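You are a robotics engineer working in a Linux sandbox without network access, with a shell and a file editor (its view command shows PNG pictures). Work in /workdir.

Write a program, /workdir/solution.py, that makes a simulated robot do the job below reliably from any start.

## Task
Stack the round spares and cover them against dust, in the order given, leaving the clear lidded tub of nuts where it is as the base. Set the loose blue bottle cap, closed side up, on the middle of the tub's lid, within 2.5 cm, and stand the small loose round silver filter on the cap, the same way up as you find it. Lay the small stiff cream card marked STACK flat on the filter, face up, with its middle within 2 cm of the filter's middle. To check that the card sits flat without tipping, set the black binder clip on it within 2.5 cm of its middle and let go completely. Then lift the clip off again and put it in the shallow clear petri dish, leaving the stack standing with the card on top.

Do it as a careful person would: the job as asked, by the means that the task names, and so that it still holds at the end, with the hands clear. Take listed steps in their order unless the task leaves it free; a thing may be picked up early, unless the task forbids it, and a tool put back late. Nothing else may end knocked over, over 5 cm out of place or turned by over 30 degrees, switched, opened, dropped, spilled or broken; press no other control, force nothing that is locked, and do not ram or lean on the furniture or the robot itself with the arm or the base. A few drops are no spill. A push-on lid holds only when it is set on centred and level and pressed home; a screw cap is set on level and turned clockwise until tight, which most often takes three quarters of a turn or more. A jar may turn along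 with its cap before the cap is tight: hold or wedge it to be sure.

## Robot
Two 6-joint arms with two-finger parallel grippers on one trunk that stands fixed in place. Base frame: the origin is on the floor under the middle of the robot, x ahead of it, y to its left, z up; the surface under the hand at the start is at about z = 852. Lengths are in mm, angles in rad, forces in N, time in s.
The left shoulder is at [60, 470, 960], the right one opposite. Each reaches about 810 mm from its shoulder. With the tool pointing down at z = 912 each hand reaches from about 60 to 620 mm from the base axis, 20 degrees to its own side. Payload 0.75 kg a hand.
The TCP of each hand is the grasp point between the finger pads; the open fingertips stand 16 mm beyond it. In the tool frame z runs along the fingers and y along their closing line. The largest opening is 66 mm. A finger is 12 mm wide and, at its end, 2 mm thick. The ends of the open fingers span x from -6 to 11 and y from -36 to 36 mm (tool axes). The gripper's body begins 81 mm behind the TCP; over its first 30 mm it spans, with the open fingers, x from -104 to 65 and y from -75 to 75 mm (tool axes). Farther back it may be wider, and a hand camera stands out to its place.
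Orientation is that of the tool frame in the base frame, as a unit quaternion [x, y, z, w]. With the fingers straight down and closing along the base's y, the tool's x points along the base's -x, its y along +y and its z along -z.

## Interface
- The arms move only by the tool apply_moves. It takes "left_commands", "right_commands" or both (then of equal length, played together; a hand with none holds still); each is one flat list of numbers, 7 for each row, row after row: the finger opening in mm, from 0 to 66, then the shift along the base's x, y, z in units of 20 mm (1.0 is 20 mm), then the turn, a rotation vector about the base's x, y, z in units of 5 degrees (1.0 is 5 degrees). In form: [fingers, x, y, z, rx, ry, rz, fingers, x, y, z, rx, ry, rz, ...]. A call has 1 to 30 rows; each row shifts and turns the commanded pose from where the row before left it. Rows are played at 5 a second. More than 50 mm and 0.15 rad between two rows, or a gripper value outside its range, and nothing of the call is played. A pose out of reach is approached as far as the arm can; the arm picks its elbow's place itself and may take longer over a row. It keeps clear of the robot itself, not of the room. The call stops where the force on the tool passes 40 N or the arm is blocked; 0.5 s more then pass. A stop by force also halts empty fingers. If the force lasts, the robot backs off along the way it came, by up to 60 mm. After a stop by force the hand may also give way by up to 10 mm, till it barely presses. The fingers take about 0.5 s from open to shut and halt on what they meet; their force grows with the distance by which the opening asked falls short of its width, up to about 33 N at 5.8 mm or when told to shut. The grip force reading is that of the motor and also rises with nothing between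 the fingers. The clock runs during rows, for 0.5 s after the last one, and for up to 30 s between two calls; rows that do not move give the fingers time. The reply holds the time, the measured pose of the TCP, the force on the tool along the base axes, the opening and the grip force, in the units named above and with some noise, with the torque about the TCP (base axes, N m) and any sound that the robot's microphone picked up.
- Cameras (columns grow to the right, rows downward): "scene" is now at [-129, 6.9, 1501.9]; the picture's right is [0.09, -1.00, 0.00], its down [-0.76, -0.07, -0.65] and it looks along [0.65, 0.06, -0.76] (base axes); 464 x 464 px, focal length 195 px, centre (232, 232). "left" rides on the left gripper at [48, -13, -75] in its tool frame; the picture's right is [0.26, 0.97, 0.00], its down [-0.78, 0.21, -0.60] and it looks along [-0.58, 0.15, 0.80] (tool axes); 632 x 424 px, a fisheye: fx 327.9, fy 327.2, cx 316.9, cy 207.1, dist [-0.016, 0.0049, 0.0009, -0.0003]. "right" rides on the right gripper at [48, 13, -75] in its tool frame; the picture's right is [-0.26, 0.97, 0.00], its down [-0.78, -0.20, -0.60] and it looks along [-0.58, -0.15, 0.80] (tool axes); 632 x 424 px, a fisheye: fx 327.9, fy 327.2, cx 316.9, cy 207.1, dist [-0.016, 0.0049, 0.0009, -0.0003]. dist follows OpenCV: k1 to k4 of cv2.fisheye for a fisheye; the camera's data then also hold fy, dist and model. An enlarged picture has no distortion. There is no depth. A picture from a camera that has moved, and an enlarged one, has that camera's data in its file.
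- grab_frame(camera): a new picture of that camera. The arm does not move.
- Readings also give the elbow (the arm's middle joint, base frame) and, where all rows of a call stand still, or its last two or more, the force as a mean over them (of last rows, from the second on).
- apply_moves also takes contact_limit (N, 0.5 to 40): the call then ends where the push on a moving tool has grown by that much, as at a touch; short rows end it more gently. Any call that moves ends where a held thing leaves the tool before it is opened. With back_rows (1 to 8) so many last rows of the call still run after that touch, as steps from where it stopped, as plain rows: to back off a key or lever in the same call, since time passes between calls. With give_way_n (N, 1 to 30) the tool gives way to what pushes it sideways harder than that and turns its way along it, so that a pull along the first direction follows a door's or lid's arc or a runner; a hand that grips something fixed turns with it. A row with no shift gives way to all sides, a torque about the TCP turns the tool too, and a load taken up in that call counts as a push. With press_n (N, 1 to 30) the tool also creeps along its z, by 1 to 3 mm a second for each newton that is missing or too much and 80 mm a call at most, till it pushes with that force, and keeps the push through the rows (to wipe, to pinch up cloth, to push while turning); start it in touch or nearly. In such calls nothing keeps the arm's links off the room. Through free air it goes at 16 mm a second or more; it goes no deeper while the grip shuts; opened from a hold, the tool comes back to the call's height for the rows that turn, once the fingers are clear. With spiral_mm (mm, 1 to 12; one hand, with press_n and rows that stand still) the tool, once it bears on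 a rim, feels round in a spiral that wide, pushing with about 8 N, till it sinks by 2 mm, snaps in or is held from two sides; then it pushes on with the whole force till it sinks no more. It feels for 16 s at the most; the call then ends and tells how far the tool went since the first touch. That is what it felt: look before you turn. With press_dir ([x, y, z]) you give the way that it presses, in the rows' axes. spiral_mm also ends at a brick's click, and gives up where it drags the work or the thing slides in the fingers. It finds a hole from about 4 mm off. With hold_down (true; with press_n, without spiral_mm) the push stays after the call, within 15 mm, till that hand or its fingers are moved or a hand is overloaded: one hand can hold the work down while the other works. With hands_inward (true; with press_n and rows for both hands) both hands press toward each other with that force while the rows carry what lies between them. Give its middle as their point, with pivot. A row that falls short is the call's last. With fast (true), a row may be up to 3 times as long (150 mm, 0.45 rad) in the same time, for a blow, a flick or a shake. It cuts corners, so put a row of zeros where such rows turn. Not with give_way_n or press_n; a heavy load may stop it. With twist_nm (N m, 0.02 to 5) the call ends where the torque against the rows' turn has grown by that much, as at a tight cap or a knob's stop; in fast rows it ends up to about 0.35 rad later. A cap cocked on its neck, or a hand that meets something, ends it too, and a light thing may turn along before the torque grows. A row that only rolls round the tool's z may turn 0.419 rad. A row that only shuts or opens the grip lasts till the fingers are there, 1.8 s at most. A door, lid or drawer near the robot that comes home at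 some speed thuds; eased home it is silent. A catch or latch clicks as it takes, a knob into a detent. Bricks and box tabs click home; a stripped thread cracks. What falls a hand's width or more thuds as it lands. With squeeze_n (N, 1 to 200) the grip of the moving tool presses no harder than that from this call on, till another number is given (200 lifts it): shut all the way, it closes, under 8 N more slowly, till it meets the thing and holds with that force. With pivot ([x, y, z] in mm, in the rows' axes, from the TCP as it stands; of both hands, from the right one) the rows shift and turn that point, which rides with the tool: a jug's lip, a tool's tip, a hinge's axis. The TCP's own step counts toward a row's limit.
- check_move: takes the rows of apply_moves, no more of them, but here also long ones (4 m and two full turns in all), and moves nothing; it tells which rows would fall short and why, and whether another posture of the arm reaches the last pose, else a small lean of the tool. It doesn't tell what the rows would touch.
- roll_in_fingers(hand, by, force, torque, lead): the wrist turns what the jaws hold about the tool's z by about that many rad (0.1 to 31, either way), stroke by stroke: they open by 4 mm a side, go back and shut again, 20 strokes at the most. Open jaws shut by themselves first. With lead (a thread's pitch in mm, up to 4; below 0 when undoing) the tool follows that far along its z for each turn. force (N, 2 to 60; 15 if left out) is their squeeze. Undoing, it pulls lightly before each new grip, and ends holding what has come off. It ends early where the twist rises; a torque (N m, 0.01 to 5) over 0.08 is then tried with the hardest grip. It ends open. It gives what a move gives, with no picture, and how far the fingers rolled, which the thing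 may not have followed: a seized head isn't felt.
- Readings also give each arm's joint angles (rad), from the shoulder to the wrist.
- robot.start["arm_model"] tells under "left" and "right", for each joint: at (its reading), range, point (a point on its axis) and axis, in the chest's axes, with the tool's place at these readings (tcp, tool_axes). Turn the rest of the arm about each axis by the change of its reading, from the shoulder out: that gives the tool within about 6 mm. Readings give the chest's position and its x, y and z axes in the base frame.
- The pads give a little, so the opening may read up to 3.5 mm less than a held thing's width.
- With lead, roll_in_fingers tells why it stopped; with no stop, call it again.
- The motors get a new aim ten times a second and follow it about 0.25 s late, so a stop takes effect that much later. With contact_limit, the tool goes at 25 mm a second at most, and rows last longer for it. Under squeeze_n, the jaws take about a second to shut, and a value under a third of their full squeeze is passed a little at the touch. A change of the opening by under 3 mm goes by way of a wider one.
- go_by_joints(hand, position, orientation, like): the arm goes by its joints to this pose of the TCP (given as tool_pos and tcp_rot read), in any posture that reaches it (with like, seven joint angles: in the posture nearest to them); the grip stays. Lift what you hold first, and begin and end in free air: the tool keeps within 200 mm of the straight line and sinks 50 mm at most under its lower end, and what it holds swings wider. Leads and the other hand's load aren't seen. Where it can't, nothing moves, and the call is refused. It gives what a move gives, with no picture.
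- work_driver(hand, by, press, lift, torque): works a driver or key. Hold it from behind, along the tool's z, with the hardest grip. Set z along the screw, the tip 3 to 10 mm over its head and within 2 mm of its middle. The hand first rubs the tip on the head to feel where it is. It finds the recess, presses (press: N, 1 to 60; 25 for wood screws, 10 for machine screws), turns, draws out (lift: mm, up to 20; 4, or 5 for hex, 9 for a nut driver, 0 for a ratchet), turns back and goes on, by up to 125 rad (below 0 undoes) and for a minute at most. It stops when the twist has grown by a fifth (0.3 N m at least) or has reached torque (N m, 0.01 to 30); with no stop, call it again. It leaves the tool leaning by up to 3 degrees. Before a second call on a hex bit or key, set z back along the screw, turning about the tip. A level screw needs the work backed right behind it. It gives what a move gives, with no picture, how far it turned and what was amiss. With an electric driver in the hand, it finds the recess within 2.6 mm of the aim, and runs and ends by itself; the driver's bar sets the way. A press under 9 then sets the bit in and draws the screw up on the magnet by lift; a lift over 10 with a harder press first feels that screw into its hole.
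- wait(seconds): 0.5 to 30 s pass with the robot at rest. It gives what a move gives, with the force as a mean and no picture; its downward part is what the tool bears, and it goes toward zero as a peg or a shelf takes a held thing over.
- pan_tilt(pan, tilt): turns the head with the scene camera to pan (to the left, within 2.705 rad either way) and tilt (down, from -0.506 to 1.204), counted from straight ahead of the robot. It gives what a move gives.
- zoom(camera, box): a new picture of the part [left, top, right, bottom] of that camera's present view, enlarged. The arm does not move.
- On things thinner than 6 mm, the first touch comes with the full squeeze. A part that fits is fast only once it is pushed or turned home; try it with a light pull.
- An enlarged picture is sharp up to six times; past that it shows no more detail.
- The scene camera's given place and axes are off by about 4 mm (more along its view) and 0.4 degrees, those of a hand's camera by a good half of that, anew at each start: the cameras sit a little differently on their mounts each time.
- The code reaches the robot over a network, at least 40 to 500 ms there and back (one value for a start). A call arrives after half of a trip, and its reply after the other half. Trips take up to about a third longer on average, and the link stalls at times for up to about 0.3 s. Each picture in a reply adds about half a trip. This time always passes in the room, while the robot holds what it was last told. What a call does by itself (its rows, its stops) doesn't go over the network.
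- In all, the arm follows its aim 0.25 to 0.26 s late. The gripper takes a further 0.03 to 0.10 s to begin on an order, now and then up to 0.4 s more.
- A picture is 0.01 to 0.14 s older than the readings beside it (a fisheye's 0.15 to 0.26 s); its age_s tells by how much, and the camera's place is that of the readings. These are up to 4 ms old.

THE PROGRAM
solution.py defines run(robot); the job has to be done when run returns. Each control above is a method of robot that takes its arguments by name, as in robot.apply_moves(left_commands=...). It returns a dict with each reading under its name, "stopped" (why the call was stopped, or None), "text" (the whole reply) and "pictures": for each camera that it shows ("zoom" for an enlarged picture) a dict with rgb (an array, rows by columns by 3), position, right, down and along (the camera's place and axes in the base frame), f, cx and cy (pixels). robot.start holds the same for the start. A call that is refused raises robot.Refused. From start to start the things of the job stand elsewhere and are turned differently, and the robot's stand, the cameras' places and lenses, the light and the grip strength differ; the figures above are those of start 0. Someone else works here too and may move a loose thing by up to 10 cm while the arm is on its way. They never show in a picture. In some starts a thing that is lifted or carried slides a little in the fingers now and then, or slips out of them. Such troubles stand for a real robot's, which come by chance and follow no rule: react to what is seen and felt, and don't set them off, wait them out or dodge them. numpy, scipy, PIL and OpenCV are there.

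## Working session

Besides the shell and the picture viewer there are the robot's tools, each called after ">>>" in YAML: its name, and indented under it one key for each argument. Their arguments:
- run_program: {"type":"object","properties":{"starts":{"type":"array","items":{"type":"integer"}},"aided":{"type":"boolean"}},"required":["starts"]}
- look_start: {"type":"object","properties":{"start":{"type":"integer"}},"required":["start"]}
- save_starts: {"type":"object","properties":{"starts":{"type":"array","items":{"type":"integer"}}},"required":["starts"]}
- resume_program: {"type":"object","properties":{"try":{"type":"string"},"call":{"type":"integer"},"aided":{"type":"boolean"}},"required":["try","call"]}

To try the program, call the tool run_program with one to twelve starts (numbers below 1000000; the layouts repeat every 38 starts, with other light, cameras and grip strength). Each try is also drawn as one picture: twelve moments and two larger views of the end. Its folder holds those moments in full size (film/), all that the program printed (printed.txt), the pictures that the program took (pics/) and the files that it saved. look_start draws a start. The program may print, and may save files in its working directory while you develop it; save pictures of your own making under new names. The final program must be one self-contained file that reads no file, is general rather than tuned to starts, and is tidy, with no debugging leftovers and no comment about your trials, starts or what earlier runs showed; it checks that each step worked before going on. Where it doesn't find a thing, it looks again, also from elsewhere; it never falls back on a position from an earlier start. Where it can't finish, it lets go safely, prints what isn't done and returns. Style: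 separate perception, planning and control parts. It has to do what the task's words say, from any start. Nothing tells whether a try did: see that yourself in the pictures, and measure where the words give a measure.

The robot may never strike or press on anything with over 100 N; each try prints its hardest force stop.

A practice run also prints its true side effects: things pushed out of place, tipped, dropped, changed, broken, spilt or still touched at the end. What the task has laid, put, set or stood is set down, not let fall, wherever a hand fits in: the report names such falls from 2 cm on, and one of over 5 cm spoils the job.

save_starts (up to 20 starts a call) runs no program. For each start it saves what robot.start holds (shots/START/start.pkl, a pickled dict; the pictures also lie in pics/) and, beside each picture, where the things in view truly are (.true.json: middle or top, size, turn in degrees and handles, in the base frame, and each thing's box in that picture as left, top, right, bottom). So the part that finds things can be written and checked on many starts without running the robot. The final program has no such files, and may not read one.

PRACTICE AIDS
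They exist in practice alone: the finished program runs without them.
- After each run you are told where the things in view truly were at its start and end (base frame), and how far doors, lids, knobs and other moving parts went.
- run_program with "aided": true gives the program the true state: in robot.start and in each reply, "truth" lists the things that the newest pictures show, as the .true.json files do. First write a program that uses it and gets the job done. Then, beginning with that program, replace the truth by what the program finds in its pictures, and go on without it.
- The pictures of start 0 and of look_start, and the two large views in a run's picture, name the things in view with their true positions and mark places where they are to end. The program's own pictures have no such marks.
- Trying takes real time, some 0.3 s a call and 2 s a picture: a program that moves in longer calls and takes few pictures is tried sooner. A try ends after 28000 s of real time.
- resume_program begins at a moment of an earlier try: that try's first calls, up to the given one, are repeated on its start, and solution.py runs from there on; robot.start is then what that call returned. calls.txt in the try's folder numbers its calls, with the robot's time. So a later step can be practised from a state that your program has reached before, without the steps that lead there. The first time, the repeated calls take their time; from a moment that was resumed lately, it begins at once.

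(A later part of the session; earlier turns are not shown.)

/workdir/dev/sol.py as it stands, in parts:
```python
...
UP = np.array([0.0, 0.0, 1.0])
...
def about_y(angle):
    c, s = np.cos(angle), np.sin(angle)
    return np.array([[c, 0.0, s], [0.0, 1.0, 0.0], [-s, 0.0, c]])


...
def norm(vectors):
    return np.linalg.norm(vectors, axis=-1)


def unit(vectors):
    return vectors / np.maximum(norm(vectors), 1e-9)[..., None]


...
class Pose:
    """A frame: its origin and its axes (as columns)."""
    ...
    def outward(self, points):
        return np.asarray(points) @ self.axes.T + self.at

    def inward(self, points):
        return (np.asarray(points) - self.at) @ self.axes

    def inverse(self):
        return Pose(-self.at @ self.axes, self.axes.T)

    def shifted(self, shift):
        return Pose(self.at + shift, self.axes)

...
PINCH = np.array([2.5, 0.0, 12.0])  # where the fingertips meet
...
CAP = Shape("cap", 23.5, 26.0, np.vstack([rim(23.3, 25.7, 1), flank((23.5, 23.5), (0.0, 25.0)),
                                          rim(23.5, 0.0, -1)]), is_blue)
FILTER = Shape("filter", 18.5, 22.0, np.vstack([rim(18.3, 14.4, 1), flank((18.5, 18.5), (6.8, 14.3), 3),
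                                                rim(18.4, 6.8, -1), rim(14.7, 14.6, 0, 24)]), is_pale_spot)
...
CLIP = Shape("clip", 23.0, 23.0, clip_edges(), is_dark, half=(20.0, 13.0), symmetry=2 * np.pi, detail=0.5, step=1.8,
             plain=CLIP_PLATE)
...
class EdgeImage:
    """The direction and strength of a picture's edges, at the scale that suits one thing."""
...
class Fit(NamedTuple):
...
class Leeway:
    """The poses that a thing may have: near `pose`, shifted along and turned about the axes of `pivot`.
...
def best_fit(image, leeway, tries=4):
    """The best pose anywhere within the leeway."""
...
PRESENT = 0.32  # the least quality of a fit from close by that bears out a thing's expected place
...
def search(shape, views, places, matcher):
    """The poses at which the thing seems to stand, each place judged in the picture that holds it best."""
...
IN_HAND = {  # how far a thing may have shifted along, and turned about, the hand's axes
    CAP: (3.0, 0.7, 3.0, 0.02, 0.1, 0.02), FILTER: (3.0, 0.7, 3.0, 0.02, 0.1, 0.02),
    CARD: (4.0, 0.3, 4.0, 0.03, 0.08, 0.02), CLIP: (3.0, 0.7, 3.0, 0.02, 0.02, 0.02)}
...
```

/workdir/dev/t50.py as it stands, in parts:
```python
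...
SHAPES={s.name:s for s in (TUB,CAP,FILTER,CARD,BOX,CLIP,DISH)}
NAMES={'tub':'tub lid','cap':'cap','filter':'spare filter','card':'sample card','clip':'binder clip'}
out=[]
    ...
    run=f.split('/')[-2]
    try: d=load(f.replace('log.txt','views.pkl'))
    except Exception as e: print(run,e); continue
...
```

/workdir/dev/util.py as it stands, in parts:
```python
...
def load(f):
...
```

```bash
cd /workdir/dev; cat > t51.py <<'E'
from util import *
name=sys.argv[1]; S={'clip':CLIP,'cap':CAP,'filter':FILTER}[name]
D=pickle.load(open('held_%s.pkl'%name,'rb')); R=[]
for o in D:
    pose,hand=o['pose'],o['hand']; im=EdgeImage(o['view'],S,pose.at); pivot=hand@Pose(PINCH)
    fits=[best_fit(im,Leeway(pose,w*np.array(IN_HAND[S]),pivot)) for w in (0.35,1.0,2.5)]
    R.append(dict(run=o['run'],i=o['i'],pose=pose,hand=hand,fits=[(f.pose,f.quality) for f in fits],truth=o['truth']))
pickle.dump(R,open('heldfits_%s.pkl'%name,'wb'))
E
(python3 t51.py clip & (python3 t51.py filter; python3 t51.py cap); wait) 2>&1 | tail; cat > t52.py <<'E'
from util import *
name=sys.argv[1]; R=pickle.load(open('heldfits_%s.pkl'%name,'rb'))
C={'clip':np.array([0,0,6.2]),'filter':np.array([0,0,11.]),'cap':np.array([0,0,13.])}[name]
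E=[]
for r in R:
    t=np.array(r['truth']['centre']); h=r['hand']
    errs=[(p.outward(C)-t)@h.axes for p,q in r['fits']]; qs=np.array([q for p,q in r['fits']])
    k=np.argmax(qs-0.05*np.arange(3)); E.append(errs[k])
    d=[norm(p.outward(C)-r['pose'].outward(C)) for p,q in r['fits']]
    if k>0 or norm(errs[k])>5: print(r['run'],r['i'],'k',k,'q',qs,'moved',np.array(d).round(1),'err',norm(np.array(errs)).round(1),'prior',norm(r['pose'].outward(C)-t).round(1), errs[k].round(1))
E=np.array(E); print(np.median(E,0),np.percentile(np.abs(E-np.median(E,0)),[50,90,99],axis=0))
E
python3 t52.py clip
```

```text
020_start18 43 k 0 q [0.72 0.71 0.73] moved [1.4 1.3 1.3] err [5.1 5.1 5.1] prior 6.0 [-3.3 -3.3 -2.1]
020_start18 45 k 0 q [0.75 0.76 0.76] moved [0.7 1.4 1.6] err [5.5 5.4 5.4] prior 5.5 [-3.3 -3.4 -2.7]
020_start18 52 k 2 q [0.4  0.54 0.65] moved [1.6 2.6 8.8] err [6.6 6.6 7.6] prior 6.4 [-2.3  6.2  3.7]
020_start18 54 k 1 q [0.43 0.51 0.51] moved [1.8 2.8 2.8] err [8.  7.  7.1] prior 9.1 [-4.4  4.8  2.6]
020_start18 56 k 0 q [0.51 0.52 0.51] moved [0.6 0.6 0.4] err [7.4 7.3 7.3] prior 7.3 [-5.1  4.9  2.2]
020_start18 65 k 1 q [0.34 0.59 0.6 ] moved [0.6 3.9 5.5] err [3.8 5.9 6.9] prior 3.2 [ 0.6  4.2 -4.2]
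020_start18 67 k 1 q [0.5  0.6  0.65] moved [2.2 3.6 8.9] err [9.1 8.2 7.1] prior 9.9 [ 3.4  6.5 -3.7]
020_start23 60 k 1 q [0.49 0.55 0.5 ] moved [0.6 0.9 1. ] err [3.6 3.6 3.6] prior 3.4 [ 1.8  2.8 -1.5]
020_start26 65 k 1 q [0.43 0.57 0.56] moved [2.7 3.9 3.8] err [7.1 5.9 6.1] prior 8.6 [ 1.7 -1.9 -5.3]
020_start26 67 k 0 q [0.6  0.64 0.63] moved [1.2 1.3 6.3] err [6.6 4.2 0.9] prior 5.5 [ 2.8 -1.1 -5.9]
020_start26 69 k 1 q [0.53 0.58 0.56] moved [0.7 1.7 1.2] err [6.7 4.5 5.1] prior 6.2 [ 2.3  0.1 -3.9]
020_start26 80 k 1 q [0.33 0.53 0.5 ] moved [3.1 4.9 4. ] err [4.8 8.4 2.6] prior 6.1 [ 3.3 -0.9 -7.7]
020_start26 82 k 0 q [0.6  0.6  0.58] moved [0.8 1.4 2. ] err [7.3 6.7 6. ] prior 8.0 [ 2.8 -0.5 -6.7]
020_start28 43 k 0 q [0.46 0.48 0.55] moved [1.5 1.8 2.4] err [8.2 8.4 8.5] prior 7.6 [-5.1  5.9  2.7]
020_start28 45 k 2 q [0.54 0.53 0.67] moved [0.8 0.6 0.9] err [9.  9.  9.8] prior 9.1 [-4.2  8.5  2.5]
020_start28 47 k 2 q [0.61 0.62 0.72] moved [0.4 0.9 3. ] err [ 9.7 10.1  9. ] prior 9.4 [-2.2  8.7 -0.9]
020_start28 56 k 1 q [0.42 0.48 0.49] moved [1.5 2.  4.7] err [8.6 7.9 7.2] prior 9.1 [-2.3  6.9  3. ]
020_start30 43 k 1 q [0.57 0.7  0.71] moved [3.9 4.6 3.9] err [3.5 3.3 3.5] prior 5.6 [ 0.4 -3.1 -1.1]
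020_start30 44 k 1 q [0.67 0.72 0.72] moved [1.1 1.5 1.6] err [3.4 3.1 3. ] prior 4.2 [ 2.7 -1.5 -0.4]
020_start30 52 k 2 q [0.44 0.53 0.58] moved [1.4 2.1 2.8] err [4.9 5.1 3.5] prior 5.9 [ 3.4 -0.4  0.6]
020_start30 54 k 1 q [0.39 0.52 0.56] moved [1.2 4.5 5.3] err [4.5 1.1 1.1] prior 4.9 [ 0.1 -1.1 -0.3]
020_start30 65 k 0 q [0.57 0.6  0.55] moved [3.1 4.2 5.5] err [7.3 8.4 1.8] prior 5.4 [ 4.4 -2.5 -5.3]
020_start30 67 k 0 q [0.52 0.53 0.56] moved [1.3 1.6 9.2] err [7.5 7.7 3.5] prior 6.9 [ 5.7  0.  -5. ]
020_start30 69 k 0 q [0.5  0.46 0.51] moved [1.1 1.8 7.9] err [5.8 4.9 2.7] prior 6.7 [ 4.3 -0.2 -3.9]
020_start31 41 k 0 q [0.68 0.69 0.7 ] moved [0.9 0.9 0.9] err [10.   9.9  9.8] prior 10.3 [-10.    0.   -0.7]
020_start31 42 k 0 q [0.7  0.72 0.7 ] moved [0.2 0.3 0.2] err [9.1 9.  9.1] prior 9.0 [ 1.2 -8.8 -2.2]
020_start31 43 k 0 q [0.71 0.73 0.73] moved [0.6 0.5 0.5] err [9.7 9.6 9.7] prior 9.6 [ 2.1 -9.2 -2.2]
020_start31 50 k 2 q [0.45 0.56 0.62] moved [0.5 3.5 9.8] err [12.5 10.9 12.6] prior 12.7 [-2.  12.2  2. ]
020_start31 52 k 0 q [0.61 0.61 0.67] moved [0.6 1.6 6.4] err [15.1 14.5 20.4] prior 15.5 [-7.1 11.8  6.3]
020_start31 54 k 1 q [0.51 0.62 0.54] moved [1.4 1.1 1.4] err [15.7 14.9 14.9] prior 15.2 [-8.7 10.5  6. ]
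020_start31 63 k 0 q [0.46 0.41 0.38] moved [1.2 4.4 2.1] err [12.1  9.5 13. ] prior 11.9 [-5.5  9.9  4.4]
020_start31 65 k 1 q [0.43 0.55 0.58] moved [3.3 3.4 4.5] err [11.4 11.9 11.9] prior 11.9 [ 0.2 11.  -4.4]
020_start31 67 k 0 q [0.55 0.56 0.54] moved [0.3 2.3 2.3] err [11.2 12.  11.8] prior 11.2 [ 1.1 10.5 -3.9]
020_start34 43 k 2 q [0.49 0.55 0.64] moved [1.1 1.9 6.3] err [10.2  9.6  6.8] prior 11.2 [ 2.5  5.7 -2.8]
020_start34 45 k 0 q [0.64 0.66 0.64] moved [0.5 4.  5. ] err [ 7.7 10.1 11.2] prior 7.6 [-3.9  6.6  0.6]
020_start34 47 k 0 q [0.6  0.58 0.62] moved [0.9 4.7 2.2] err [ 7.9 10.9  8. ] prior 7.9 [-3.6  7.   0. ]
020_start34 58 k 1 q [0.44 0.54 0.57] moved [0.5 4.2 2.3] err [ 8.1 11.6 10.2] prior 8.2 [ 3.1  8.1 -7.7]
020_start34 60 k 1 q [0.47 0.57 0.52] moved [1.3 4.1 4.6] err [10.1  8.5  7.7] prior 11.0 [ 1.8  7.5 -3.7]
020_start35 48 k 1 q [0.48 0.54 0.54] moved [1.8 2.5 1.7] err [2.7 2.4 2. ] prior 1.2 [-0.9 -0.6 -2.1]
020_start35 50 k 1 q [0.44 0.63 0.65] moved [0.9 4.5 3.4] err [2.9 2.7 1.6] prior 3.8 [-2.5  1.1  0.4]
020_start35 52 k 1 q [0.47 0.56 0.57] moved [1.7 6.3 8.3] err [ 4.2  8.  10. ] prior 3.5 [-5.7  1.8  5.4]
020_start35 61 k 2 q [0.46 0.48 0.63] moved [1.2 1.4 3.2] err [4.  3.8 2.3] prior 3.9 [-1.5  1.7 -0.5]
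020_start35 63 k 1 q [0.56 0.67 0.67] moved [0.7 6.7 8.3] err [4.7 7.3 8.8] prior 5.0 [-2.6  5.   4.6]
020_start35 65 k 1 q [0.5  0.65 0.61] moved [0.4 2.2 0.7] err [7.4 9.3 7.9] prior 7.2 [-3.6  5.9  6.2]
020_start37 43 k 1 q [0.4  0.61 0.6 ] moved [1.2 3.4 3.8] err [3.9 2.3 2.3] prior 4.2 [-2.1  0.8 -0.2]
020_start37 47 k 1 q [0.55 0.61 0.58] moved [1.  1.5 1.8] err [3.2 4.6 4.9] prior 3.1 [-4.1  1.1  2. ]
020_start37 56 k 0 q [0.45 0.44 0.47] moved [0.5 0.6 3.9] err [6.1 6.3 9.3] prior 5.9 [-4.6  2.5  3.1]
020_start37 58 k 0 q [0.51 0.51 0.49] moved [1.4 1.6 1.3] err [5.1 5.  5.2] prior 6.4 [-3.7  0.4  3.5]
020_start5 41 k 1 q [0.44 0.56 0.59] moved [1.5 1.7 1.6] err [2.  1.7 1.1] prior 1.7 [-1.2  0.7  1. ]
020_start5 43 k 1 q [0.49 0.62 0.61] moved [0.7 3.6 3.5] err [2.1 3.9 3.8] prior 2.2 [ 1.2 -2.  -3.1]
020_start5 59 k 1 q [0.5  0.61 0.63] moved [1.6 4.3 3.9] err [3.3 5.3 5.2] prior 3.5 [ 1.8 -2.2 -4.5]
022_start38 58 k 1 q [0.51 0.57 0.59] moved [0.4 3.8 1.3] err [1.  3.2 0.6] prior 1.3 [ 1.7 -0.9 -2.5]
022_start39 45 k 1 q [0.48 0.59 0.62] moved [0.2 4.1 1.1] err [2.7 6.3 3.5] prior 2.4 [ 2.  -1.7 -5.7]
022_start39 47 k 0 q [0.5  0.48 0.59] moved [0.2 0.7 7.4] err [5.4 5.9 2.5] prior 5.2 [ 2.  -1.5 -4.8]
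022_start39 58 k 2 q [0.36 0.41 0.46] moved [1.  2.5 1.9] err [3.2 3.5 2.8] prior 3.5 [-2.2 -1.7  0.1]
022_start39 60 k 1 q [0.39 0.53 0.48] moved [0.1 1.8 3.3] err [3.5 3.4 5.8] prior 3.6 [-1.7 -2.9 -0.8]
022_start40 32 k 1 q [0.34 0.65 0.66] moved [0.9 1.  0.7] err [5.2 6.  5.7] prior 6.1 [ 5.6 -1.3 -1.7]
022_start40 33 k 0 q [0.64 0.68 0.71] moved [0.4 0.5 0.6] err [6.8 6.8 6.9] prior 6.5 [ 5.5 -3.1 -2.5]
022_start40 34 k 0 q [0.65 0.67 0.7 ] moved [0.4 0.6 0.8] err [6.2 6.2 6.3] prior 5.9 [ 5.3 -3.  -1.3]
022_start40 54 k 1 q [0.52 0.59 0.62] moved [1.8 1.3 1.6] err [8.3 7.7 8.1] prior 6.7 [ 3.9 -1.9 -6.3]
022_start40 56 k 0 q [0.66 0.66 0.63] moved [0.5 0.8 1.1] err [7.8 7.4 7. ] prior 8.0 [ 4.2 -2.2 -6.1]
022_start40 58 k 0 q [0.53 0.53 0.57] moved [0.3 0.6 0.5] err [8.1 8.6 8.3] prior 8.2 [ 5.3 -2.1 -5.8]
022_start40 67 k 1 q [0.48 0.6  0.6 ] moved [0.9 2.6 2.6] err [6.9 8.7 8.7] prior 6.5 [ 5.3 -2.1 -6.7]
022_start40 69 k 0 q [0.52 0.5  0.52] moved [1.6 1.6 5.1] err [8.5 8.6 5.1] prior 9.9 [ 4.2  2.4 -7. ]
022_start40 71 k 1 q [0.54 0.59 0.6 ] moved [1.1 1.4 1.7] err [9.5 9.6 9.7] prior 8.6 [ 5.6  2.  -7.5]
022_start41 43 k 1 q [0.41 0.51 0.5 ] moved [0.6 2.2 2.8] err [7.7 9.2 5.2] prior 7.7 [ 5.  -3.2 -6.9]
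022_start41 45 k 0 q [0.56 0.56 0.61] moved [2.7 2.8 3.2] err [9.6 9.5 9.7] prior 10.1 [ 4.7 -1.7 -8.2]
022_start41 47 k 0 q [0.57 0.58 0.57] moved [0.5 0.3 0.4] err [8.8 8.6 9. ] prior 8.9 [ 4.4 -1.3 -7.5]
022_start41 56 k 0 q [0.58 0.57 0.58] moved [0.8 1.3 1.2] err [6.5 5.9 6.2] prior 6.8 [ 3.6 -0.9 -5.4]
022_start41 58 k 2 q [0.54 0.54 0.65] moved [0.7 0.8 2.7] err [7.4 7.6 9.9] prior 7.5 [ 5.9 -1.2 -7.8]
022_start41 60 k 0 q [0.55 0.58 0.61] moved [0.5 0.9 0.9] err [ 9.5 10.2  9.9] prior 9.7 [ 6.9 -1.6 -6.4]
022_start42 43 k 1 q [0.52 0.6  0.63] moved [1.8 4.5 4.5] err [1.9 4.8 4.8] prior 1.5 [-2.4  0.7  4. ]
022_start42 45 k 0 q [0.5  0.51 0.57] moved [ 0.4  0.6 12.2] err [ 6.2  6.6 18.3] prior 6.1 [-2.   1.8  5.5]
022_start42 47 k 1 q [0.54 0.64 0.61] moved [0.6 1.5 2.7] err [6.4 7.5 8.7] prior 6.0 [-3.5  2.6  6.1]
022_start42 58 k 2 q [0.31 0.52 0.59] moved [3.2 6.  5.8] err [6.2 3.1 3.4] prior 9.0 [-3.1  1.4  0. ]
022_start43 43 k 0 q [0.64 0.65 0.66] moved [2.2 3.  3.2] err [10.1  9.6  9.5] prior 11.1 [ 3.4  7.8 -5.4]
022_start43 45 k 2 q [0.33 0.55 0.62] moved [4.5 6.2 5.4] err [9.8 9.6 9.5] prior 12.3 [-0.5  9.  -3.1]
022_start43 47 k 2 q [0.5  0.57 0.63] moved [0.4 0.4 1. ] err [9.1 9.2 9.2] prior 8.9 [-0.1  8.8 -2.9]
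022_start43 56 k 1 q [0.5  0.58 0.58] moved [1.8 1.3 1. ] err [8.5 8.5 8.4] prior 7.8 [ 1.   7.9 -2.9]
022_start43 58 k 2 q [0.5  0.53 0.6 ] moved [1.3 1.6 2.1] err [9.8 9.7 9.5] prior 9.8 [ 0.9  9.1 -2.6]
022_start43 60 k 0 q [0.54 0.54 0.57] moved [0.3 2.3 3.4] err [ 9.5 10.1  9.2] prior 9.7 [ 1.3  9.  -3. ]
022_start44 43 k 1 q [0.56 0.67 0.67] moved [0.9 1.5 1.5] err [3.5 3.9 3.9] prior 3.3 [-2.   3.2 -1.2]
022_start44 52 k 0 q [0.5  0.5  0.49] moved [1.1 1.7 1.8] err [6.3 6.9 7. ] prior 5.6 [ 2.1  1.  -5.8]
022_start44 54 k 1 q [0.57 0.65 0.66] moved [1. 1. 1.] err [8.3 8.3 8.3] prior 7.4 [ 3.3  1.5 -7.4]
022_start44 56 k 0 q [0.59 0.57 0.6 ] moved [0.3 0.3 0.3] err [8.4 8.4 8.6] prior 8.6 [ 4.1  2.3 -6.9]
022_start44 65 k 0 q [0.53 0.53 0.53] moved [1.9 2.6 2.9] err [7.4 8.2 8.5] prior 5.8 [ 3.8  1.8 -6.1]
022_start44 67 k 0 q [0.54 0.52 0.52] moved [0.5 0.7 0.9] err [6.2 6.7 6.8] prior 6.4 [ 1.6  1.6 -5.8]
022_start44 69 k 0 q [0.54 0.47 0.49] moved [0.4 4.2 5.6] err [6.7 2.7 2.2] prior 6.5 [ 2.2  1.9 -6. ]
022_start45 41 k 1 q [0.49 0.62 0.63] moved [0.8 1.4 2.1] err [2.5 2.  2. ] prior 2.4 [ 0.7 -1.9 -0.2]
022_start45 42 k 1 q [0.65 0.75 0.76] moved [0.7 0.9 1. ] err [2.7 2.7 2.9] prior 3.2 [-0.6 -2.5 -0.9]
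022_start45 50 k 1 q [0.4  0.54 0.48] moved [1.1 3.  4.7] err [5.2 6.1 4. ] prior 5.2 [ 2.7 -3.5 -4.2]
022_start45 52 k 0 q [0.6  0.62 0.63] moved [0.9 1.  1.2] err [7.4 7.2 6.8] prior 7.4 [ 2.8 -4.7 -4.9]
022_start45 54 k 0 q [0.62 0.62 0.62] moved [0.9 1.1 1.1] err [6.4 6.6 6.7] prior 6.3 [ 2.  -4.  -4.6]
022_start45 63 k 0 q [0.52 0.56 0.53] moved [1.4 3.4 5.7] err [5.  6.1 6.1] prior 5.8 [-0.3 -4.6 -2. ]
022_start46 59 k 1 q [0.48 0.72 0.72] moved [2.7 4.7 5. ] err [5.3 2.2 2.4] prior 5.2 [-1.3  1.8 -0.3]
022_start46 72 k 1 q [0.57 0.63 0.64] moved [2.1 2.3 4.9] err [2.5 2.4 3.8] prior 4.5 [-2.3  0.5 -0.8]
022_start47 43 k 0 q [0.77 0.8  0.79] moved [2.4 2.5 2.2] err [10.1 10.  10. ] prior 8.8 [-10.1   0.2  -0. ]
022_start47 44 k 0 q [0.76 0.76 0.75] moved [0.5 0.6 0.7] err [8.5 8.3 8.3] prior 8.7 [-4.7 -7.1 -0.6]
022_start47 45 k 0 q [0.78 0.76 0.76] moved [0.6 1.  0.6] err [8.9 8.8 8.8] prior 8.9 [-4.7 -7.5 -0.4]
022_start47 52 k 1 q [0.34 0.51 0.53] moved [0.6 2.  4.3] err [8.8 8.  9.1] prior 9.1 [-0.6 -7.7  2.1]
022_start47 54 k 0 q [0.45 0.49 0.49] moved [0.6 2.3 3.6] err [8.2 8.4 9.4] prior 8.3 [-1.7 -8.1  0.3]
022_start47 56 k 0 q [0.45 0.5  0.48] moved [0.3 0.6 1.4] err [8.2 8.  8.2] prior 8.2 [-1.8 -7.9  0.6]
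022_start47 65 k 0 q [0.45 0.46 0.5 ] moved [1.6 1.5 1.9] err [9.5 9.3 9. ] prior 10.2 [-0.6 -9.5  0. ]
022_start47 67 k 1 q [0.48 0.56 0.58] moved [0.4 1.7 1.9] err [8.9 8.3 8.2] prior 9.2 [ 0.5 -8.3  0.8]
022_start47 69 k 0 q [0.56 0.6  0.64] moved [0.4 1.4 2.1] err [7.9 7.6 7.5] prior 7.8 [-0.9 -7.8  0.4]
022_start49 43 k 0 q [0.48 0.48 0.5 ] moved [0.9 1.7 1.4] err [8.9 9.3 9.1] prior 8.5 [ 4.  -7.6 -2.5]
022_start49 45 k 0 q [0.69 0.68 0.69] moved [1.6 1.4 1.3] err [9.  8.8 8.6] prior 8.1 [ 4.9 -6.4 -3.9]
022_start49 47 k 0 q [0.68 0.68 0.68] moved [0.3 0.1 0.1] err [8.5 8.4 8.4] prior 8.4 [ 4.5 -6.4 -3.5]
022_start49 56 k 0 q [0.62 0.64 0.66] moved [2.2 2.9 3.2] err [8.1 8.6 8.9] prior 7.0 [ 5.2 -5.5 -3. ]
022_start49 58 k 0 q [0.53 0.54 0.54] moved [0.5 1.4 8.8] err [ 7.7  8.1 11.3] prior 7.4 [-0.4 -7.7 -0.3]
022_start49 60 k 0 q [0.54 0.56 0.55] moved [0.3 1.9 0.9] err [7.4 7.6 6.7] prior 7.3 [ 0.2 -7.4 -0.7]
025_start23 45 k 1 q [0.57 0.67 0.68] moved [0.7 0.7 0.7] err [2.4 2.3 2.3] prior 2.1 [ 0.6  1.6 -1.5]
025_start23 60 k 1 q [0.55 0.62 0.59] moved [2.2 2.6 2.6] err [2.9 3.2 3.2] prior 2.8 [ 1.   2.4 -1.9]
025_start26 56 k 1 q [0.52 0.6  0.64] moved [2.9 3.3 3.3] err [3.  5.6 2.9] prior 4.8 [ 2.3  0.7 -5.1]
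025_start26 58 k 1 q [0.5  0.59 0.61] moved [1.1 5.1 6.8] err [5.8 2.  2. ] prior 6.3 [-1.2  0.  -1.6]
025_start26 60 k 1 q [0.44 0.52 0.56] moved [0.3 1.8 2.1] err [1.9 1.3 1.5] prior 1.6 [-1.  -0.7  0.2]
025_start48 43 k 0 q [0.63 0.67 0.67] moved [1.7 1.5 1.5] err [7.2 7.7 8. ] prior 7.4 [ 4.6  4.6 -3.1]
025_start48 44 k 0 q [0.77 0.77 0.77] moved [0.9 1.9 2.2] err [7.8 8.4 8.6] prior 7.2 [-1.3  7.1 -2.9]
025_start48 45 k 0 q [0.7  0.74 0.73] moved [0.4 1.  0.8] err [7.7 7.6 7.7] prior 7.7 [-1.8  7.  -2.5]
025_start48 52 k 1 q [0.52 0.61 0.63] moved [0.6 0.9 1. ] err [5.2 5.1 5. ] prior 5.7 [ 1.3 -4.5 -2. ]
025_start48 54 k 0 q [0.68 0.68 0.68] moved [3.1 3.3 3.2] err [11.  11.3 11.1] prior 8.2 [ 4.8 -2.1 -9.7]
025_start48 56 k 0 q [0.66 0.66 0.66] moved [0.8 0.8 0.9] err [10.8 10.7 10.6] prior 10.5 [ 5.4 -2.9 -8.9]
025_start48 65 k 0 q [0.53 0.54 0.6 ] moved [2.7 2.8 2.9] err [11.1 11.1 11.3] prior 8.9 [ 4.9 -2.5 -9.7]
025_start48 67 k 0 q [0.45 0.5  0.52] moved [0.7 1.3 5.2] err [7.7 7.4 4.7] prior 8.1 [ 3.3 -4.6 -5.2]
025_start48 69 k 0 q [0.49 0.5  0.49] moved [0.7 0.6 0.6] err [8.6 8.3 8.2] prior 8.2 [ 4.3 -4.7 -5.7]
025_start50 43 k 1 q [0.66 0.79 0.79] moved [0.3 1.  0.9] err [8.2 8.1 8.1] prior 8.1 [ 7.3  3.3 -1.3]
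025_start50 44 k 1 q [0.71 0.78 0.77] moved [2.5 2.6 2.6] err [8.8 8.3 8.3] prior 9.3 [-1.7 -7.9  1.9]
025_start50 45 k 0 q [0.76 0.77 0.78] moved [0.3 0.5 0.6] err [8.1 8.3 8.4] prior 7.9 [-2.  -7.8  1.2]
025_start50 52 k 1 q [0.5  0.56 0.6 ] moved [1.9 2.2 2.9] err [7.4 9.1 9.7] prior 7.3 [ 2.5 -7.7 -4.1]
025_start50 54 k 0 q [0.69 0.68 0.69] moved [0.2 0.3 0.2] err [8.7 8.8 8.8] prior 8.7 [ 4.7 -6.3 -3.7]
025_start50 56 k 0 q [0.54 0.55 0.58] moved [0.4 0.5 3.4] err [7.9 7.8 5.9] prior 8.2 [ 4.2 -5.9 -3.2]
025_start50 65 k 1 q [0.51 0.58 0.59] moved [2.5 2.  1.6] err [5.9 6.2 6.5] prior 6.0 [ 1.4 -6.  -0.6]
025_start50 67 k 0 q [0.57 0.59 0.58] moved [3.4 4.2 4.4] err [8.  7.3 7.2] prior 9.7 [-2.9 -6.8  2.9]
025_start50 69 k 0 q [0.47 0.51 0.51] moved [3.9 4.4 3.8] err [7.2 7.6 6.7] prior 9.0 [-1.7 -6.9  1.2]
025_start51 52 k 2 q [0.33 0.48 0.53] moved [1.4 2.  4. ] err [4.  3.5 1.9] prior 4.5 [-0.3 -1.7  0.8]
025_start51 54 k 0 q [0.57 0.6  0.61] moved [0.5 1.8 2.4] err [5.3 5.5 5.6] prior 4.9 [-3.5 -2.9 -2.7]
025_start51 65 k 1 q [0.26 0.6  0.61] moved [1.1 3.5 3.2] err [5.3 5.4 5.2] prior 5.3 [-0.1 -2.8 -4.7]
025_start51 67 k 1 q [0.49 0.57 0.55] moved [1.  3.7 3.5] err [1.7 1.7 1.6] prior 2.5 [-0.7  0.8  1.4]
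025_start54 43 k 0 q [0.79 0.79 0.79] moved [2.4 3.  3.1] err [7.5 7.7 7.8] prior 7.1 [-2.   6.8 -2.3]
025_start54 44 k 0 q [0.71 0.75 0.72] moved [1.9 2.3 2.6] err [8.  7.7 7.8] prior 9.5 [ 3.3 -6.8 -2.7]
025_start54 45 k 0 q [0.64 0.67 0.7 ] moved [0.7 0.4 0.2] err [7.7 7.6 7.5] prior 7.3 [ 3.3 -6.2 -3.2]
025_start54 52 k 0 q [0.57 0.57 0.55] moved [1.2 1.  1. ] err [7.4 6.9 6.7] prior 7.1 [ 2.3 -4.5 -5.3]
025_start54 54 k 0 q [0.56 0.58 0.59] moved [0.3 0.3 0.6] err [8.5 8.5 8.8] prior 8.3 [ 3.  -4.9 -6.3]
025_start54 56 k 0 q [0.54 0.53 0.58] moved [0.4 0.5 0.7] err [8.3 8.4 8.6] prior 8.0 [ 2.9 -4.2 -6.6]
025_start54 65 k 1 q [0.53 0.59 0.56] moved [2.7 4.3 4.3] err [6.5 8.7 8.8] prior 6.2 [ 3.2 -4.3 -6.8]
025_start54 67 k 0 q [0.5  0.51 0.5 ] moved [0.4 0.3 4.6] err [8.3 8.6 5.4] prior 8.6 [ 1.3 -5.2 -6.3]
025_start54 69 k 0 q [0.57 0.58 0.6 ] moved [0.3 0.5 0.8] err [8.6 8.9 9.2] prior 8.5 [ 2.4 -5.3 -6.4]
025_start59 43 k 1 q [0.27 0.5  0.51] moved [2.4 3.5 5.5] err [4.4 3.6 4.3] prior 4.0 [-2.9 -0.7 -2. ]
025_start59 52 k 1 q [0.51 0.61 0.62] moved [0.6 3.5 0.8] err [0.9 3.5 0.7] prior 1.3 [-2.   0.2  2.8]
025_start59 56 k 1 q [0.48 0.57 0.46] moved [0.6 0.4 0.9] err [3.8 4.5 4.3] prior 4.3 [-2.8  0.1  3.5]
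025_start59 65 k 2 q [0.45 0.51 0.59] moved [1.5 0.9 1.2] err [1.5 2.3 2.4] prior 2.8 [-2.4  0.1  0.1]
028_start55 69 k 2 q [0.46 0.5  0.61] moved [1.5 4.8 3. ] err [4.1 1.9 3.1] prior 5.4 [-1.3  0.4 -2.8]
028_start55 85 k 0 q [0.36 0.4  0.43] moved [1.  2.  6.1] err [5.2 6.4 4.4] prior 4.5 [-4.3  1.   2.7]
028_start56 62 k 1 q [0.63 0.68 0.71] moved [1.7 2.7 3. ] err [8.4 9.3 9.5] prior 7.2 [ 4.6  6.3 -5. ]
028_start56 63 k 0 q [0.75 0.73 0.74] moved [1.3 1.6 2.9] err [6.8 6.7 6.3] prior 7.8 [-0.  -5.7 -3.7]
028_start56 64 k 0 q [0.71 0.7  0.69] moved [0.2 1.6 0.2] err [6.3 6.  6.3] prior 6.3 [-0.  -5.5 -3.1]
028_start56 71 k 1 q [0.37 0.48 0.52] moved [1.4 1.6 3.8] err [7.3 6.2 5.1] prior 7.2 [ 1.6 -5.9  0.9]
028_start56 73 k 0 q [0.47 0.48 0.48] moved [0.7 1.6 2.4] err [7.8 8.4 9. ] prior 7.3 [ 1.4 -7.  -3.2]
028_start56 75 k 1 q [0.46 0.53 0.52] moved [0.6 3.3 1.8] err [7.9 9.7 8.2] prior 7.9 [ 2.4 -7.1 -6.2]
028_start56 84 k 1 q [0.36 0.47 0.48] moved [0.4 2.2 5.6] err [ 8.4  8.7 11. ] prior 8.4 [ 2.5 -7.6 -3.4]
028_start56 86 k 1 q [0.44 0.58 0.49] moved [1.4 3.7 7.4] err [4.5 3.5 6. ] prior 4.4 [-0.8 -3.   1.5]
028_start57 60 k 1 q [0.49 0.58 0.55] moved [0.9 2.9 0.8] err [4.4 3.5 3.5] prior 4.0 [-3.   1.8 -0.3]
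028_start57 62 k 1 q [0.47 0.63 0.58] moved [3.4 7.7 8. ] err [8.3 6.  6. ] prior 10.6 [-2.2  5.4 -1.5]
028_start57 64 k 0 q [0.57 0.56 0.61] moved [0.7 0.8 0.9] err [6.5 6.4 6.6] prior 6.0 [-3.5  5.1 -1.7]
028_start57 73 k 0 q [0.52 0.53 0.53] moved [1.5 2.3 3.1] err [6.2 6.4 6.6] prior 6.3 [-0.4  5.5 -2.8]
028_start57 75 k 0 q [0.58 0.62 0.63] moved [1.7 1.8 2. ] err [7.  7.  7.1] prior 7.9 [-0.3  4.5 -5.4]
028_start57 77 k 0 q [0.48 0.52 0.54] moved [0.3 0.6 1.3] err [6.8 6.9 7.1] prior 6.8 [ 0.3  3.8 -5.6]
028_start61 56 k 1 q [0.61 0.68 0.69] moved [0.7 1.3 1.6] err [0.8 0.9 1. ] prior 0.7 [-0.1 -0.8 -0.3]
028_start61 71 k 2 q [0.54 0.54 0.66] moved [1.  2.4 2.1] err [1.9 1.5 2.4] prior 2.7 [-1.9 -1.4 -0.2]
028_start63 54 k 1 q [0.46 0.6  0.58] moved [1.3 2.1 2. ] err [2.3 3.9 3.9] prior 2.6 [ 1.1 -3.  -2.2]
028_start63 76 k 1 q [0.53 0.6  0.6 ] moved [1.  4.2 4.5] err [2.4 3.6 3.8] prior 2.8 [ 1.6  1.3 -2.9]
028_start63 78 k 1 q [0.5  0.55 0.53] moved [1.1 1.8 2.4] err [0.9 1.4 1.8] prior 1.1 [-1.2 -0.   0.7]
028_start64 53 k 1 q [0.51 0.56 0.6 ] moved [2.3 2.5 2.7] err [6.2 6.2 6.1] prior 6.5 [-0.3 -5.5 -2.8]
028_start64 55 k 0 q [0.65 0.65 0.62] moved [0.8 2.1 1.9] err [5.8 5.6 5.6] prior 6.0 [ 0.2 -5.8 -0.9]
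028_start64 57 k 0 q [0.58 0.59 0.59] moved [0.4 2.5 0.6] err [5.8 6.9 5.8] prior 5.9 [-0.1 -5.8 -0.8]
028_start64 66 k 2 q [0.54 0.57 0.64] moved [1.1 3.4 3.6] err [5.2 6.2 5.9] prior 5.4 [-2.1 -4.3  3.4]
028_start64 68 k 0 q [0.6  0.63 0.62] moved [1.3 2.1 2.5] err [5.6 5.7 5.8] prior 6.0 [-1.8 -5.3  0.8]
028_start64 70 k 0 q [0.61 0.61 0.6 ] moved [0.5 1.1 1.3] err [5.1 5.2 5.3] prior 5.1 [-1.1 -5.   0.1]
028_start65 54 k 0 q [0.69 0.72 0.73] moved [0.7 1.9 1.7] err [6.2 7.3 7.1] prior 5.9 [ 4.4 -1.9 -4. ]
028_start65 55 k 0 q [0.64 0.66 0.66] moved [0.3 0.4 0.6] err [7.6 7.7 7.8] prior 7.5 [ 2.5 -6.2 -3.5]
028_start65 56 k 0 q [0.7  0.68 0.68] moved [1.8 2.3 2.4] err [8.6 9.  7. ] prior 7.5 [ 3.7 -6.4 -4.5]
028_start65 63 k 2 q [0.51 0.59 0.64] moved [1.3 2.3 1.4] err [4.6 6.6 3.8] prior 4.8 [ 0.6 -3.6 -1.2]
028_start65 69 k 2 q [0.28 0.48 0.53] moved [3.6 5.  5.1] err [7.  5.6 5.9] prior 9.0 [-0.8 -5.  -3. ]
028_start65 73 k 0 q [0.49 0.53 0.57] moved [0.8 2.9 3. ] err [6.  7.4 7. ] prior 5.5 [ 0.3 -5.1 -3.1]
028_start65 77 k 1 q [0.52 0.65 0.64] moved [0.8 3.1 3.9] err [6.3 8.  8.6] prior 6.1 [ 1.9 -4.6 -6.2]
028_start65 79 k 0 q [0.74 0.65 0.73] moved [1.3 1.5 1.5] err [8.3 8.4 8.4] prior 7.6 [ 2.6 -4.3 -6.6]
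028_start65 88 k 0 q [0.58 0.54 0.63] moved [0.7 2.4 4.2] err [ 7.5 10.   5.1] prior 7.7 [ 1.9 -5.1 -5.2]
028_start65 90 k 1 q [0.43 0.51 0.47] moved [2.8 4.3 2.8] err [6.6 8.3 6.3] prior 7.8 [ 1.1 -6.6 -4.8]
028_start65 92 k 0 q [0.44 0.49 0.5 ] moved [0.4 1.  0.8] err [8.1 7.7 7.9] prior 8.4 [ 0.8 -6.6 -4.6]
028_start66 52 k 2 q [0.4  0.55 0.63] moved [0.8 4.4 4.1] err [4.9 6.8 7.1] prior 4.5 [-5.5  3.7  2.6]
028_start66 54 k 1 q [0.48 0.57 0.59] moved [0.4 0.2 1.9] err [6.7 6.9 8.7] prior 6.9 [-4.7  4.1  3. ]
028_start66 56 k 0 q [0.61 0.61 0.45] moved [0.5 2.7 2.8] err [7.2 9.1 9.2] prior 6.8 [-5.6  4.   2.3]
028_start66 65 k 0 q [0.51 0.53 0.55] moved [2.4 2.2 4.9] err [6.2 6.2 9.1] prior 6.6 [-3.7  3.2  3.8]
028_start66 67 k 0 q [0.44 0.46 0.54] moved [0.4 0.8 3.9] err [5.6 6.1 4.7] prior 5.7 [-3.2  4.2  2. ]
028_start69 69 k 2 q [0.49 0.51 0.62] moved [ 1.5  1.7 13.8] err [ 3.4  3.2 13.8] prior 3.3 [-7.   3.  11.5]
028_start75 111 k 1 q [0.47 0.55 0.54] moved [1.1 0.8 1. ] err [4.4 3.4 3.3] prior 4.1 [-0.8  0.5 -3.3]
028_start75 113 k 1 q [0.53 0.59 0.59] moved [1.  2.9 6.3] err [3.1 1.8 3.6] prior 4.0 [-0.8  1.1 -1.1]
028_start75 124 k 1 q [0.48 0.62 0.64] moved [1.2 4.9 2.3] err [2.7 2.9 3.7] prior 3.2 [-1.8  1.7  1.4]
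028_start75 126 k 1 q [0.44 0.5  0.53] moved [0.9 2.3 6.3] err [4.4 5.7 3.9] prior 4.1 [-4.1 -0.1  4. ]
028_start76 54 k 1 q [0.43 0.64 0.63] moved [1.6 2.1 1.7] err [10.6 10.   9.6] prior 9.7 [ 4.7 -6.2 -6.4]
028_start76 56 k 0 q [0.61 0.6  0.58] moved [0.5 1.1 1.1] err [8.9 8.3 8.3] prior 9.2 [ 2.4 -6.4 -5.8]
028_start76 58 k 0 q [0.57 0.55 0.59] moved [0.7 0.6 2.1] err [8.7 8.9 8. ] prior 9.0 [ 3.  -6.5 -4.8]
028_start76 67 k 1 q [0.3  0.53 0.55] moved [0.7 1.7 2.1] err [7.4 6.3 7.1] prior 8.0 [ 0.7 -6.1 -1.6]
028_start76 69 k 0 q [0.56 0.57 0.57] moved [1.2 1.5 2.9] err [5.5 5.4 4.8] prior 6.2 [-2.2 -4.3  2.7]
[-0.06 -0.06 -1.69] [[ 1.97  2.59  2.02]
 [ 4.76  7.52  5.13]
 [ 7.55 10.67  7.98]]
```

```bash
cd /workdir/dev; cat > t53.py <<'E'
from util import *
for name in ('cap','filter','clip'):
    R=pickle.load(open('heldfits_%s.pkl'%name,'rb')); C={'clip':np.array([0,0,6.2]),'filter':np.array([0,0,11.]),'cap':np.array([0,0,13.])}[name]
    n=0
    for a,b in zip(R,R[1:]):
        if a['run']!=b['run'] or b['i']-a['i']>2: continue
        n+=1
        # lateral (as seen) change of the fitted middle, and true change
        def best(r): return max(((q-0.05*k,p) for k,(p,q) in enumerate(r['fits'])),key=lambda x:x[0])[1]
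        ta,tb=(r['hand'].inward(np.array(r['truth']['centre'])) for r in (a,b))
        fa,fb=(r['hand'].inward(best(r).outward(C)) for r in (a,b))
        ray=unit(PINCH-np.array([48,-13,-75.])); d=fb-fa; lat=d-(d@ray)*ray
        if norm(lat)>2.0 or (name!='clip' and norm(d)>3): print(name,b['run'],b['i'],'true',(tb-ta).round(1),'fit',d.round(1),'depth %.1f lat %.1f'%(d@ray,norm(lat)),'tilt',a['truth']['tilt'],b['truth']['tilt'],'down',(-UP@b['hand'].axes).round(2))
    print(name,n)
E
python3 t53.py
```

```text
cap 020_start28 8 true [ 2.5 -2.  -0.4] fit [-0.2  0.3  3. ] depth 2.8 lat 1.2 tilt 3 9 down [0.79 0.   0.61]
cap 84
filter 022_start44 20 true [ 3.3 -0.5  5.1] fit [ 4.8 -0.2  5.4] depth 2.5 lat 6.8 tilt 4 10 down [ 0.84 -0.02  0.54]
filter 022_start46 25 true [ 3.3 -0.9  2.2] fit [ 3.7 -0.2  0.3] depth -1.5 lat 3.5 tilt 3 13 down [ 0.8  -0.01  0.59]
filter 022_start46 27 true [0.5 0.3 0. ] fit [-0.6  0.1  3.5] depth 3.3 lat 1.2 tilt 13 1 down [0.66 0.01 0.75]
filter 025_start26 20 true [3.1 0.3 1.8] fit [ 2.6 -0.3  1.8] depth 0.4 lat 3.2 tilt 4 11 down [0.85 0.   0.53]
filter 025_start59 20 true [ 1.5 -0.   0.8] fit [1.1 0.9 2.1] depth 1.5 lat 2.1 tilt 3 11 down [ 0.84 -0.    0.54]
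filter 82
clip 020_start18 67 true [-0.4 -2.3  4.3] fit [ 2.4 -0.   4.7] depth 3.1 lat 4.3 tilt 3 9 down [ 0.8  -0.01  0.6 ]
clip 020_start23 75 true [-0.1  1.   1.2] fit [2.4 0.2 1. ] depth -0.2 lat 2.6 tilt 3 12 down [0.8  0.04 0.59]
clip 020_start26 80 true [2.8 0.9 3.4] fit [ 4.6 -0.4 -1.7] depth -3.7 lat 3.3 tilt 3 13 down [0.84 0.01 0.55]
clip 020_start31 65 true [-2.4 -0.6  8.9] fit [3.3 0.5 0.1] depth -1.4 lat 3.1 tilt 4 11 down [ 0.8  -0.    0.61]
clip 022_start41 45 true [ 2.6 -1.6  2.7] fit [ 2.3 -0.1  1.4] depth 0.2 lat 2.7 tilt 3 8 down [ 0.83 -0.    0.55]
clip 022_start42 58 true [7.3 0.5 5.8] fit [ 5.4 -0.9  1.9] depth -1.0 lat 5.7 tilt 4 14 down [ 0.8 -0.   0.6]
clip 022_start43 45 true [ 8.1 -1.5  1. ] fit [ 4.3 -0.4  3.3] depth 0.9 lat 5.4 tilt 2 9 down [0.82 0.02 0.58]
clip 022_start45 65 true [ 2.4 -3.4 -1.6] fit [1.8 0.3 1. ] depth 0.1 lat 2.0 tilt 3 10 down [ 0.83 -0.02  0.55]
clip 022_start46 59 true [ 0.9 -0.4  0.4] fit [0.4 1.1 4.5] depth 3.9 lat 2.5 tilt 6 13 down [0.79 0.01 0.61]
clip 025_start26 45 true [ 2.3 -0.4  2.5] fit [ 3.  -0.6  1.7] depth 0.1 lat 3.5 tilt 0 10 down [0.87 0.01 0.49]
clip 025_start50 67 true [ 7.7  0.8 -3.2] fit [3.4 0.1 0.3] depth -1.3 lat 3.1 tilt 2 13 down [ 0.81 -0.01  0.59]
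clip 025_start50 69 true [2.6 0.1 1.1] fit [ 3.8  0.  -0.6] depth -2.3 lat 3.1 tilt 13 6 down [0.73 0.   0.68]
clip 028_start55 69 true [3.8 0.6 0.7] fit [ 3.  -0.1  0.4] depth -1.0 lat 2.9 tilt 3 10 down [ 0.81 -0.02  0.58]
clip 028_start57 62 true [ 5.8 -3.8 -2.8] fit [ 6.6 -0.2 -4. ] depth -6.5 lat 4.0 tilt 4 15 down [0.87 0.02 0.49]
clip 028_start65 90 true [ 4.7  1.6 -2.2] fit [ 3.9  0.  -1.9] depth -3.4 lat 2.7 tilt 3 13 down [0.87 0.03 0.48]
clip 028_start69 69 true [-0.5 -0.3  0.2] fit [-6.8 -0.2 12. ] depth 13.6 lat 2.1 tilt 12 4 down [0.7  0.02 0.72]
clip 186
```

```bash
cd /workdir/dev; cat > t54.py <<'E'
from util import *
def best(r): return max(((q-0.05*k,p) for k,(p,q) in enumerate(r['fits'])),key=lambda x:x[0])[1]
ref={}
for name,C in (('cap',13.),('filter',11.)):
    for r in pickle.load(open('heldfits_%s.pkl'%name,'rb')):
        if r['truth']['centre'][2]>985: ref.setdefault(r['run'],[]).append(best(r).outward(C*UP)-np.array(r['truth']['centre']))
ref={k:np.median(v,0) for k,v in ref.items()}
D=pickle.load(open('held_clip.pkl','rb')); old=pickle.load(open('heldfits_clip.pkl','rb'))
chains=[]
for o,f in zip(D,old):
    o['old']=best(f)
    if chains and chains[-1][-1]['run']==o['run'] and o['i']-chains[-1][-1]['i']<=2: chains[-1].append(o)
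    else: chains.append([o])
chains=[c for c in chains if len(c)==3 and c[-1]['truth']['centre'][2]>1020][int(sys.argv[1])::2]
C=np.array([0,0,6.2]); SIGHT=Pose(PINCH,about_y(-0.48))
rules={'old':None,'none':0,'d1.2':((3,.7,1.2,.02,.02,.02),),'d1.2 r.008':((3,.7,1.2,.008,.008,.008),),'d.6 r.008':((3,.5,.6,.008,.008,.008),),'d0 r0':((3,.5,0.01,.004,.004,.004),)}
out={}
for name,rule in rules.items():
    E=[]
    for c in chains:
        grip=c[0]['pose'].inverse()@c[0]['hand']; qs=[]
        for o in c:
            pose=o['hand']@grip.inverse()
            if rule is None: pose=o['old']
            elif rule:
                im=o.setdefault('im',None) or EdgeImage(o['view'],CLIP,pose.at)
                fits=[best_fit(im,Leeway(pose,np.array(rule[0])*(w,w,1,w,w,w),o['hand']@SIGHT)) for w in (.35,1,2.5)]
                f=max((Fit(f.pose,f.quality-.05*k) for k,f in enumerate(fits)),key=lambda f:f.quality); qs.append(f.quality)
                if f.quality>PRESENT: pose=f.pose
            grip=pose.inverse()@o['hand']
        e=pose.outward(C)-np.array(o['truth']['centre'])-ref[o['run']]
        h=unit(o['hand'].axes[:,2]*[1,1,0]); E.append([e@h,e@np.cross(UP,h),e[2],np.degrees(pose.lean)-o['truth']['tilt'],min(qs+[1])])
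    out[name]=np.array(E)
pickle.dump(out,open('t54_%s.pkl'%sys.argv[1],'wb'))
E
(python3 t54.py 0 & python3 t54.py 1; wait); python3 - <<'E'
import pickle,numpy as np
np.set_printoptions(suppress=True,precision=2,linewidth=200)
a,b=[pickle.load(open('/workdir/dev/t54_%d.pkl'%i,'rb')) for i in (0,1)]
for k in a:
    E=np.r_[a[k],b[k]]; print('%-12s'%k,len(E),'mean',E[:,:4].mean(0),'sd',E[:,:4].std(0),'max',np.abs(E[:,:4]).max(0),'q',np.percentile(E[:,4],[0,10,50]))
E
```

```text
old          38 mean [-1.38  0.06  0.82  1.32] sd [3.73 0.73 1.01 2.14] max [11.75  1.98  3.43  7.39] q [1. 1. 1.]
none         38 mean [-2.28 -0.18  1.21 -0.05] sd [1.91 1.15 1.84 1.33] max [5.81 2.25 6.94 4.59] q [1. 1. 1.]
d1.2         38 mean [-2.48 -0.02  1.33  1.45] sd [2.12 0.68 0.63 2.59] max [5.19 2.19 2.76 8.56] q [0.42 0.46 0.5 ]
d1.2 r.008   38 mean [-2.71 -0.14  1.19  0.19] sd [2.28 0.61 0.79 1.39] max [5.9  1.17 2.83 4.86] q [0.42 0.44 0.48]
d.6 r.008    38 mean [-2.56 -0.1   1.13  0.22] sd [1.98 0.59 0.85 1.43] max [5.   1.12 2.65 3.95] q [0.41 0.43 0.47]
d0 r0        38 mean [-2.31 -0.07  1.01  0.04] sd [1.97 0.64 0.9  1.34] max [5.64 1.41 2.62 4.64] q [0.36 0.41 0.45]
```

```bash
cd /workdir/dev; cat > t55.py <<'E'
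from util import *
def best(r): return max(((q-0.05*k,p) for k,(p,q) in enumerate(r['fits'])),key=lambda x:x[0])[1]
ref={}
for name,C in (('cap',13.),('filter',11.)):
    for r in pickle.load(open('heldfits_%s.pkl'%name,'rb')):
        if r['truth']['centre'][2]>985: ref.setdefault(r['run'],[]).append(best(r).outward(C*UP)-np.array(r['truth']['centre']))
ref={k:np.median(v,0) for k,v in ref.items()}
chains=[]
for o in pickle.load(open('heldfits_clip.pkl','rb')):
    if chains and chains[-1][-1]['run']==o['run'] and o['i']-chains[-1][-1]['i']<=2: chains[-1].append(o)
    else: chains.append([o])
chains=[c for c in chains if len(c)==3 and c[-1]['truth']['centre'][2]>1020]
G={1:[],-1:[]}
for c in chains:
    grip=c[0]['pose'].inverse()@c[0]['hand']; o=c[-1]; pose=o['hand']@grip.inverse()
    e=pose.inward(np.array(o['truth']['centre'])+ref[o['run']])
    G[int(np.sign(grip.axes[0,2]))].append(np.r_[e,grip.outward(PINCH)])
for k,v in G.items(): print(k,len(v),np.median(v,0),np.std(v,0))
# scene fits against truth: where is the true middle in my clip frame
import re
E=[]
for f in sorted(glob.glob('/workdir/runs/02[58]*/log.txt')):
    d=load(f.replace('log.txt','views.pkl'))
    for l in open(f):
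        m=re.search(r' v(\d+)\] scene clip ([\d.]+) \[(.*?)\]',l)
        if m and float(m[2])>.5:
            k=d['looks'][int(m[1])]; t=k['truth']['binder clip']; p=k['pose'].shifted(np.array(m[3].split(),float))
            if t['centre'][2]>1020:
                off=d['places']['filter'].at[:2]-np.array(k['truth']['spare filter']['centre'][:2])
                E.append(p.inward(np.array(t['centre'])+np.r_[off,0]))
print(len(E),np.median(E,0),np.std(E,0))
E
python3 t55.py
```

```text
1 22 [ 2.6   0.19  5.14 -1.76 -0.    7.09] [1.79 1.05 1.71 1.99 0.12 0.75]
-1 16 [-1.41  0.34  5.4  -7.24  0.01  7.76] [2.07 1.19 1.97 1.89 0.11 1.34]
30 [1.33 0.02 6.85] [1.92 1.54 0.43]
```

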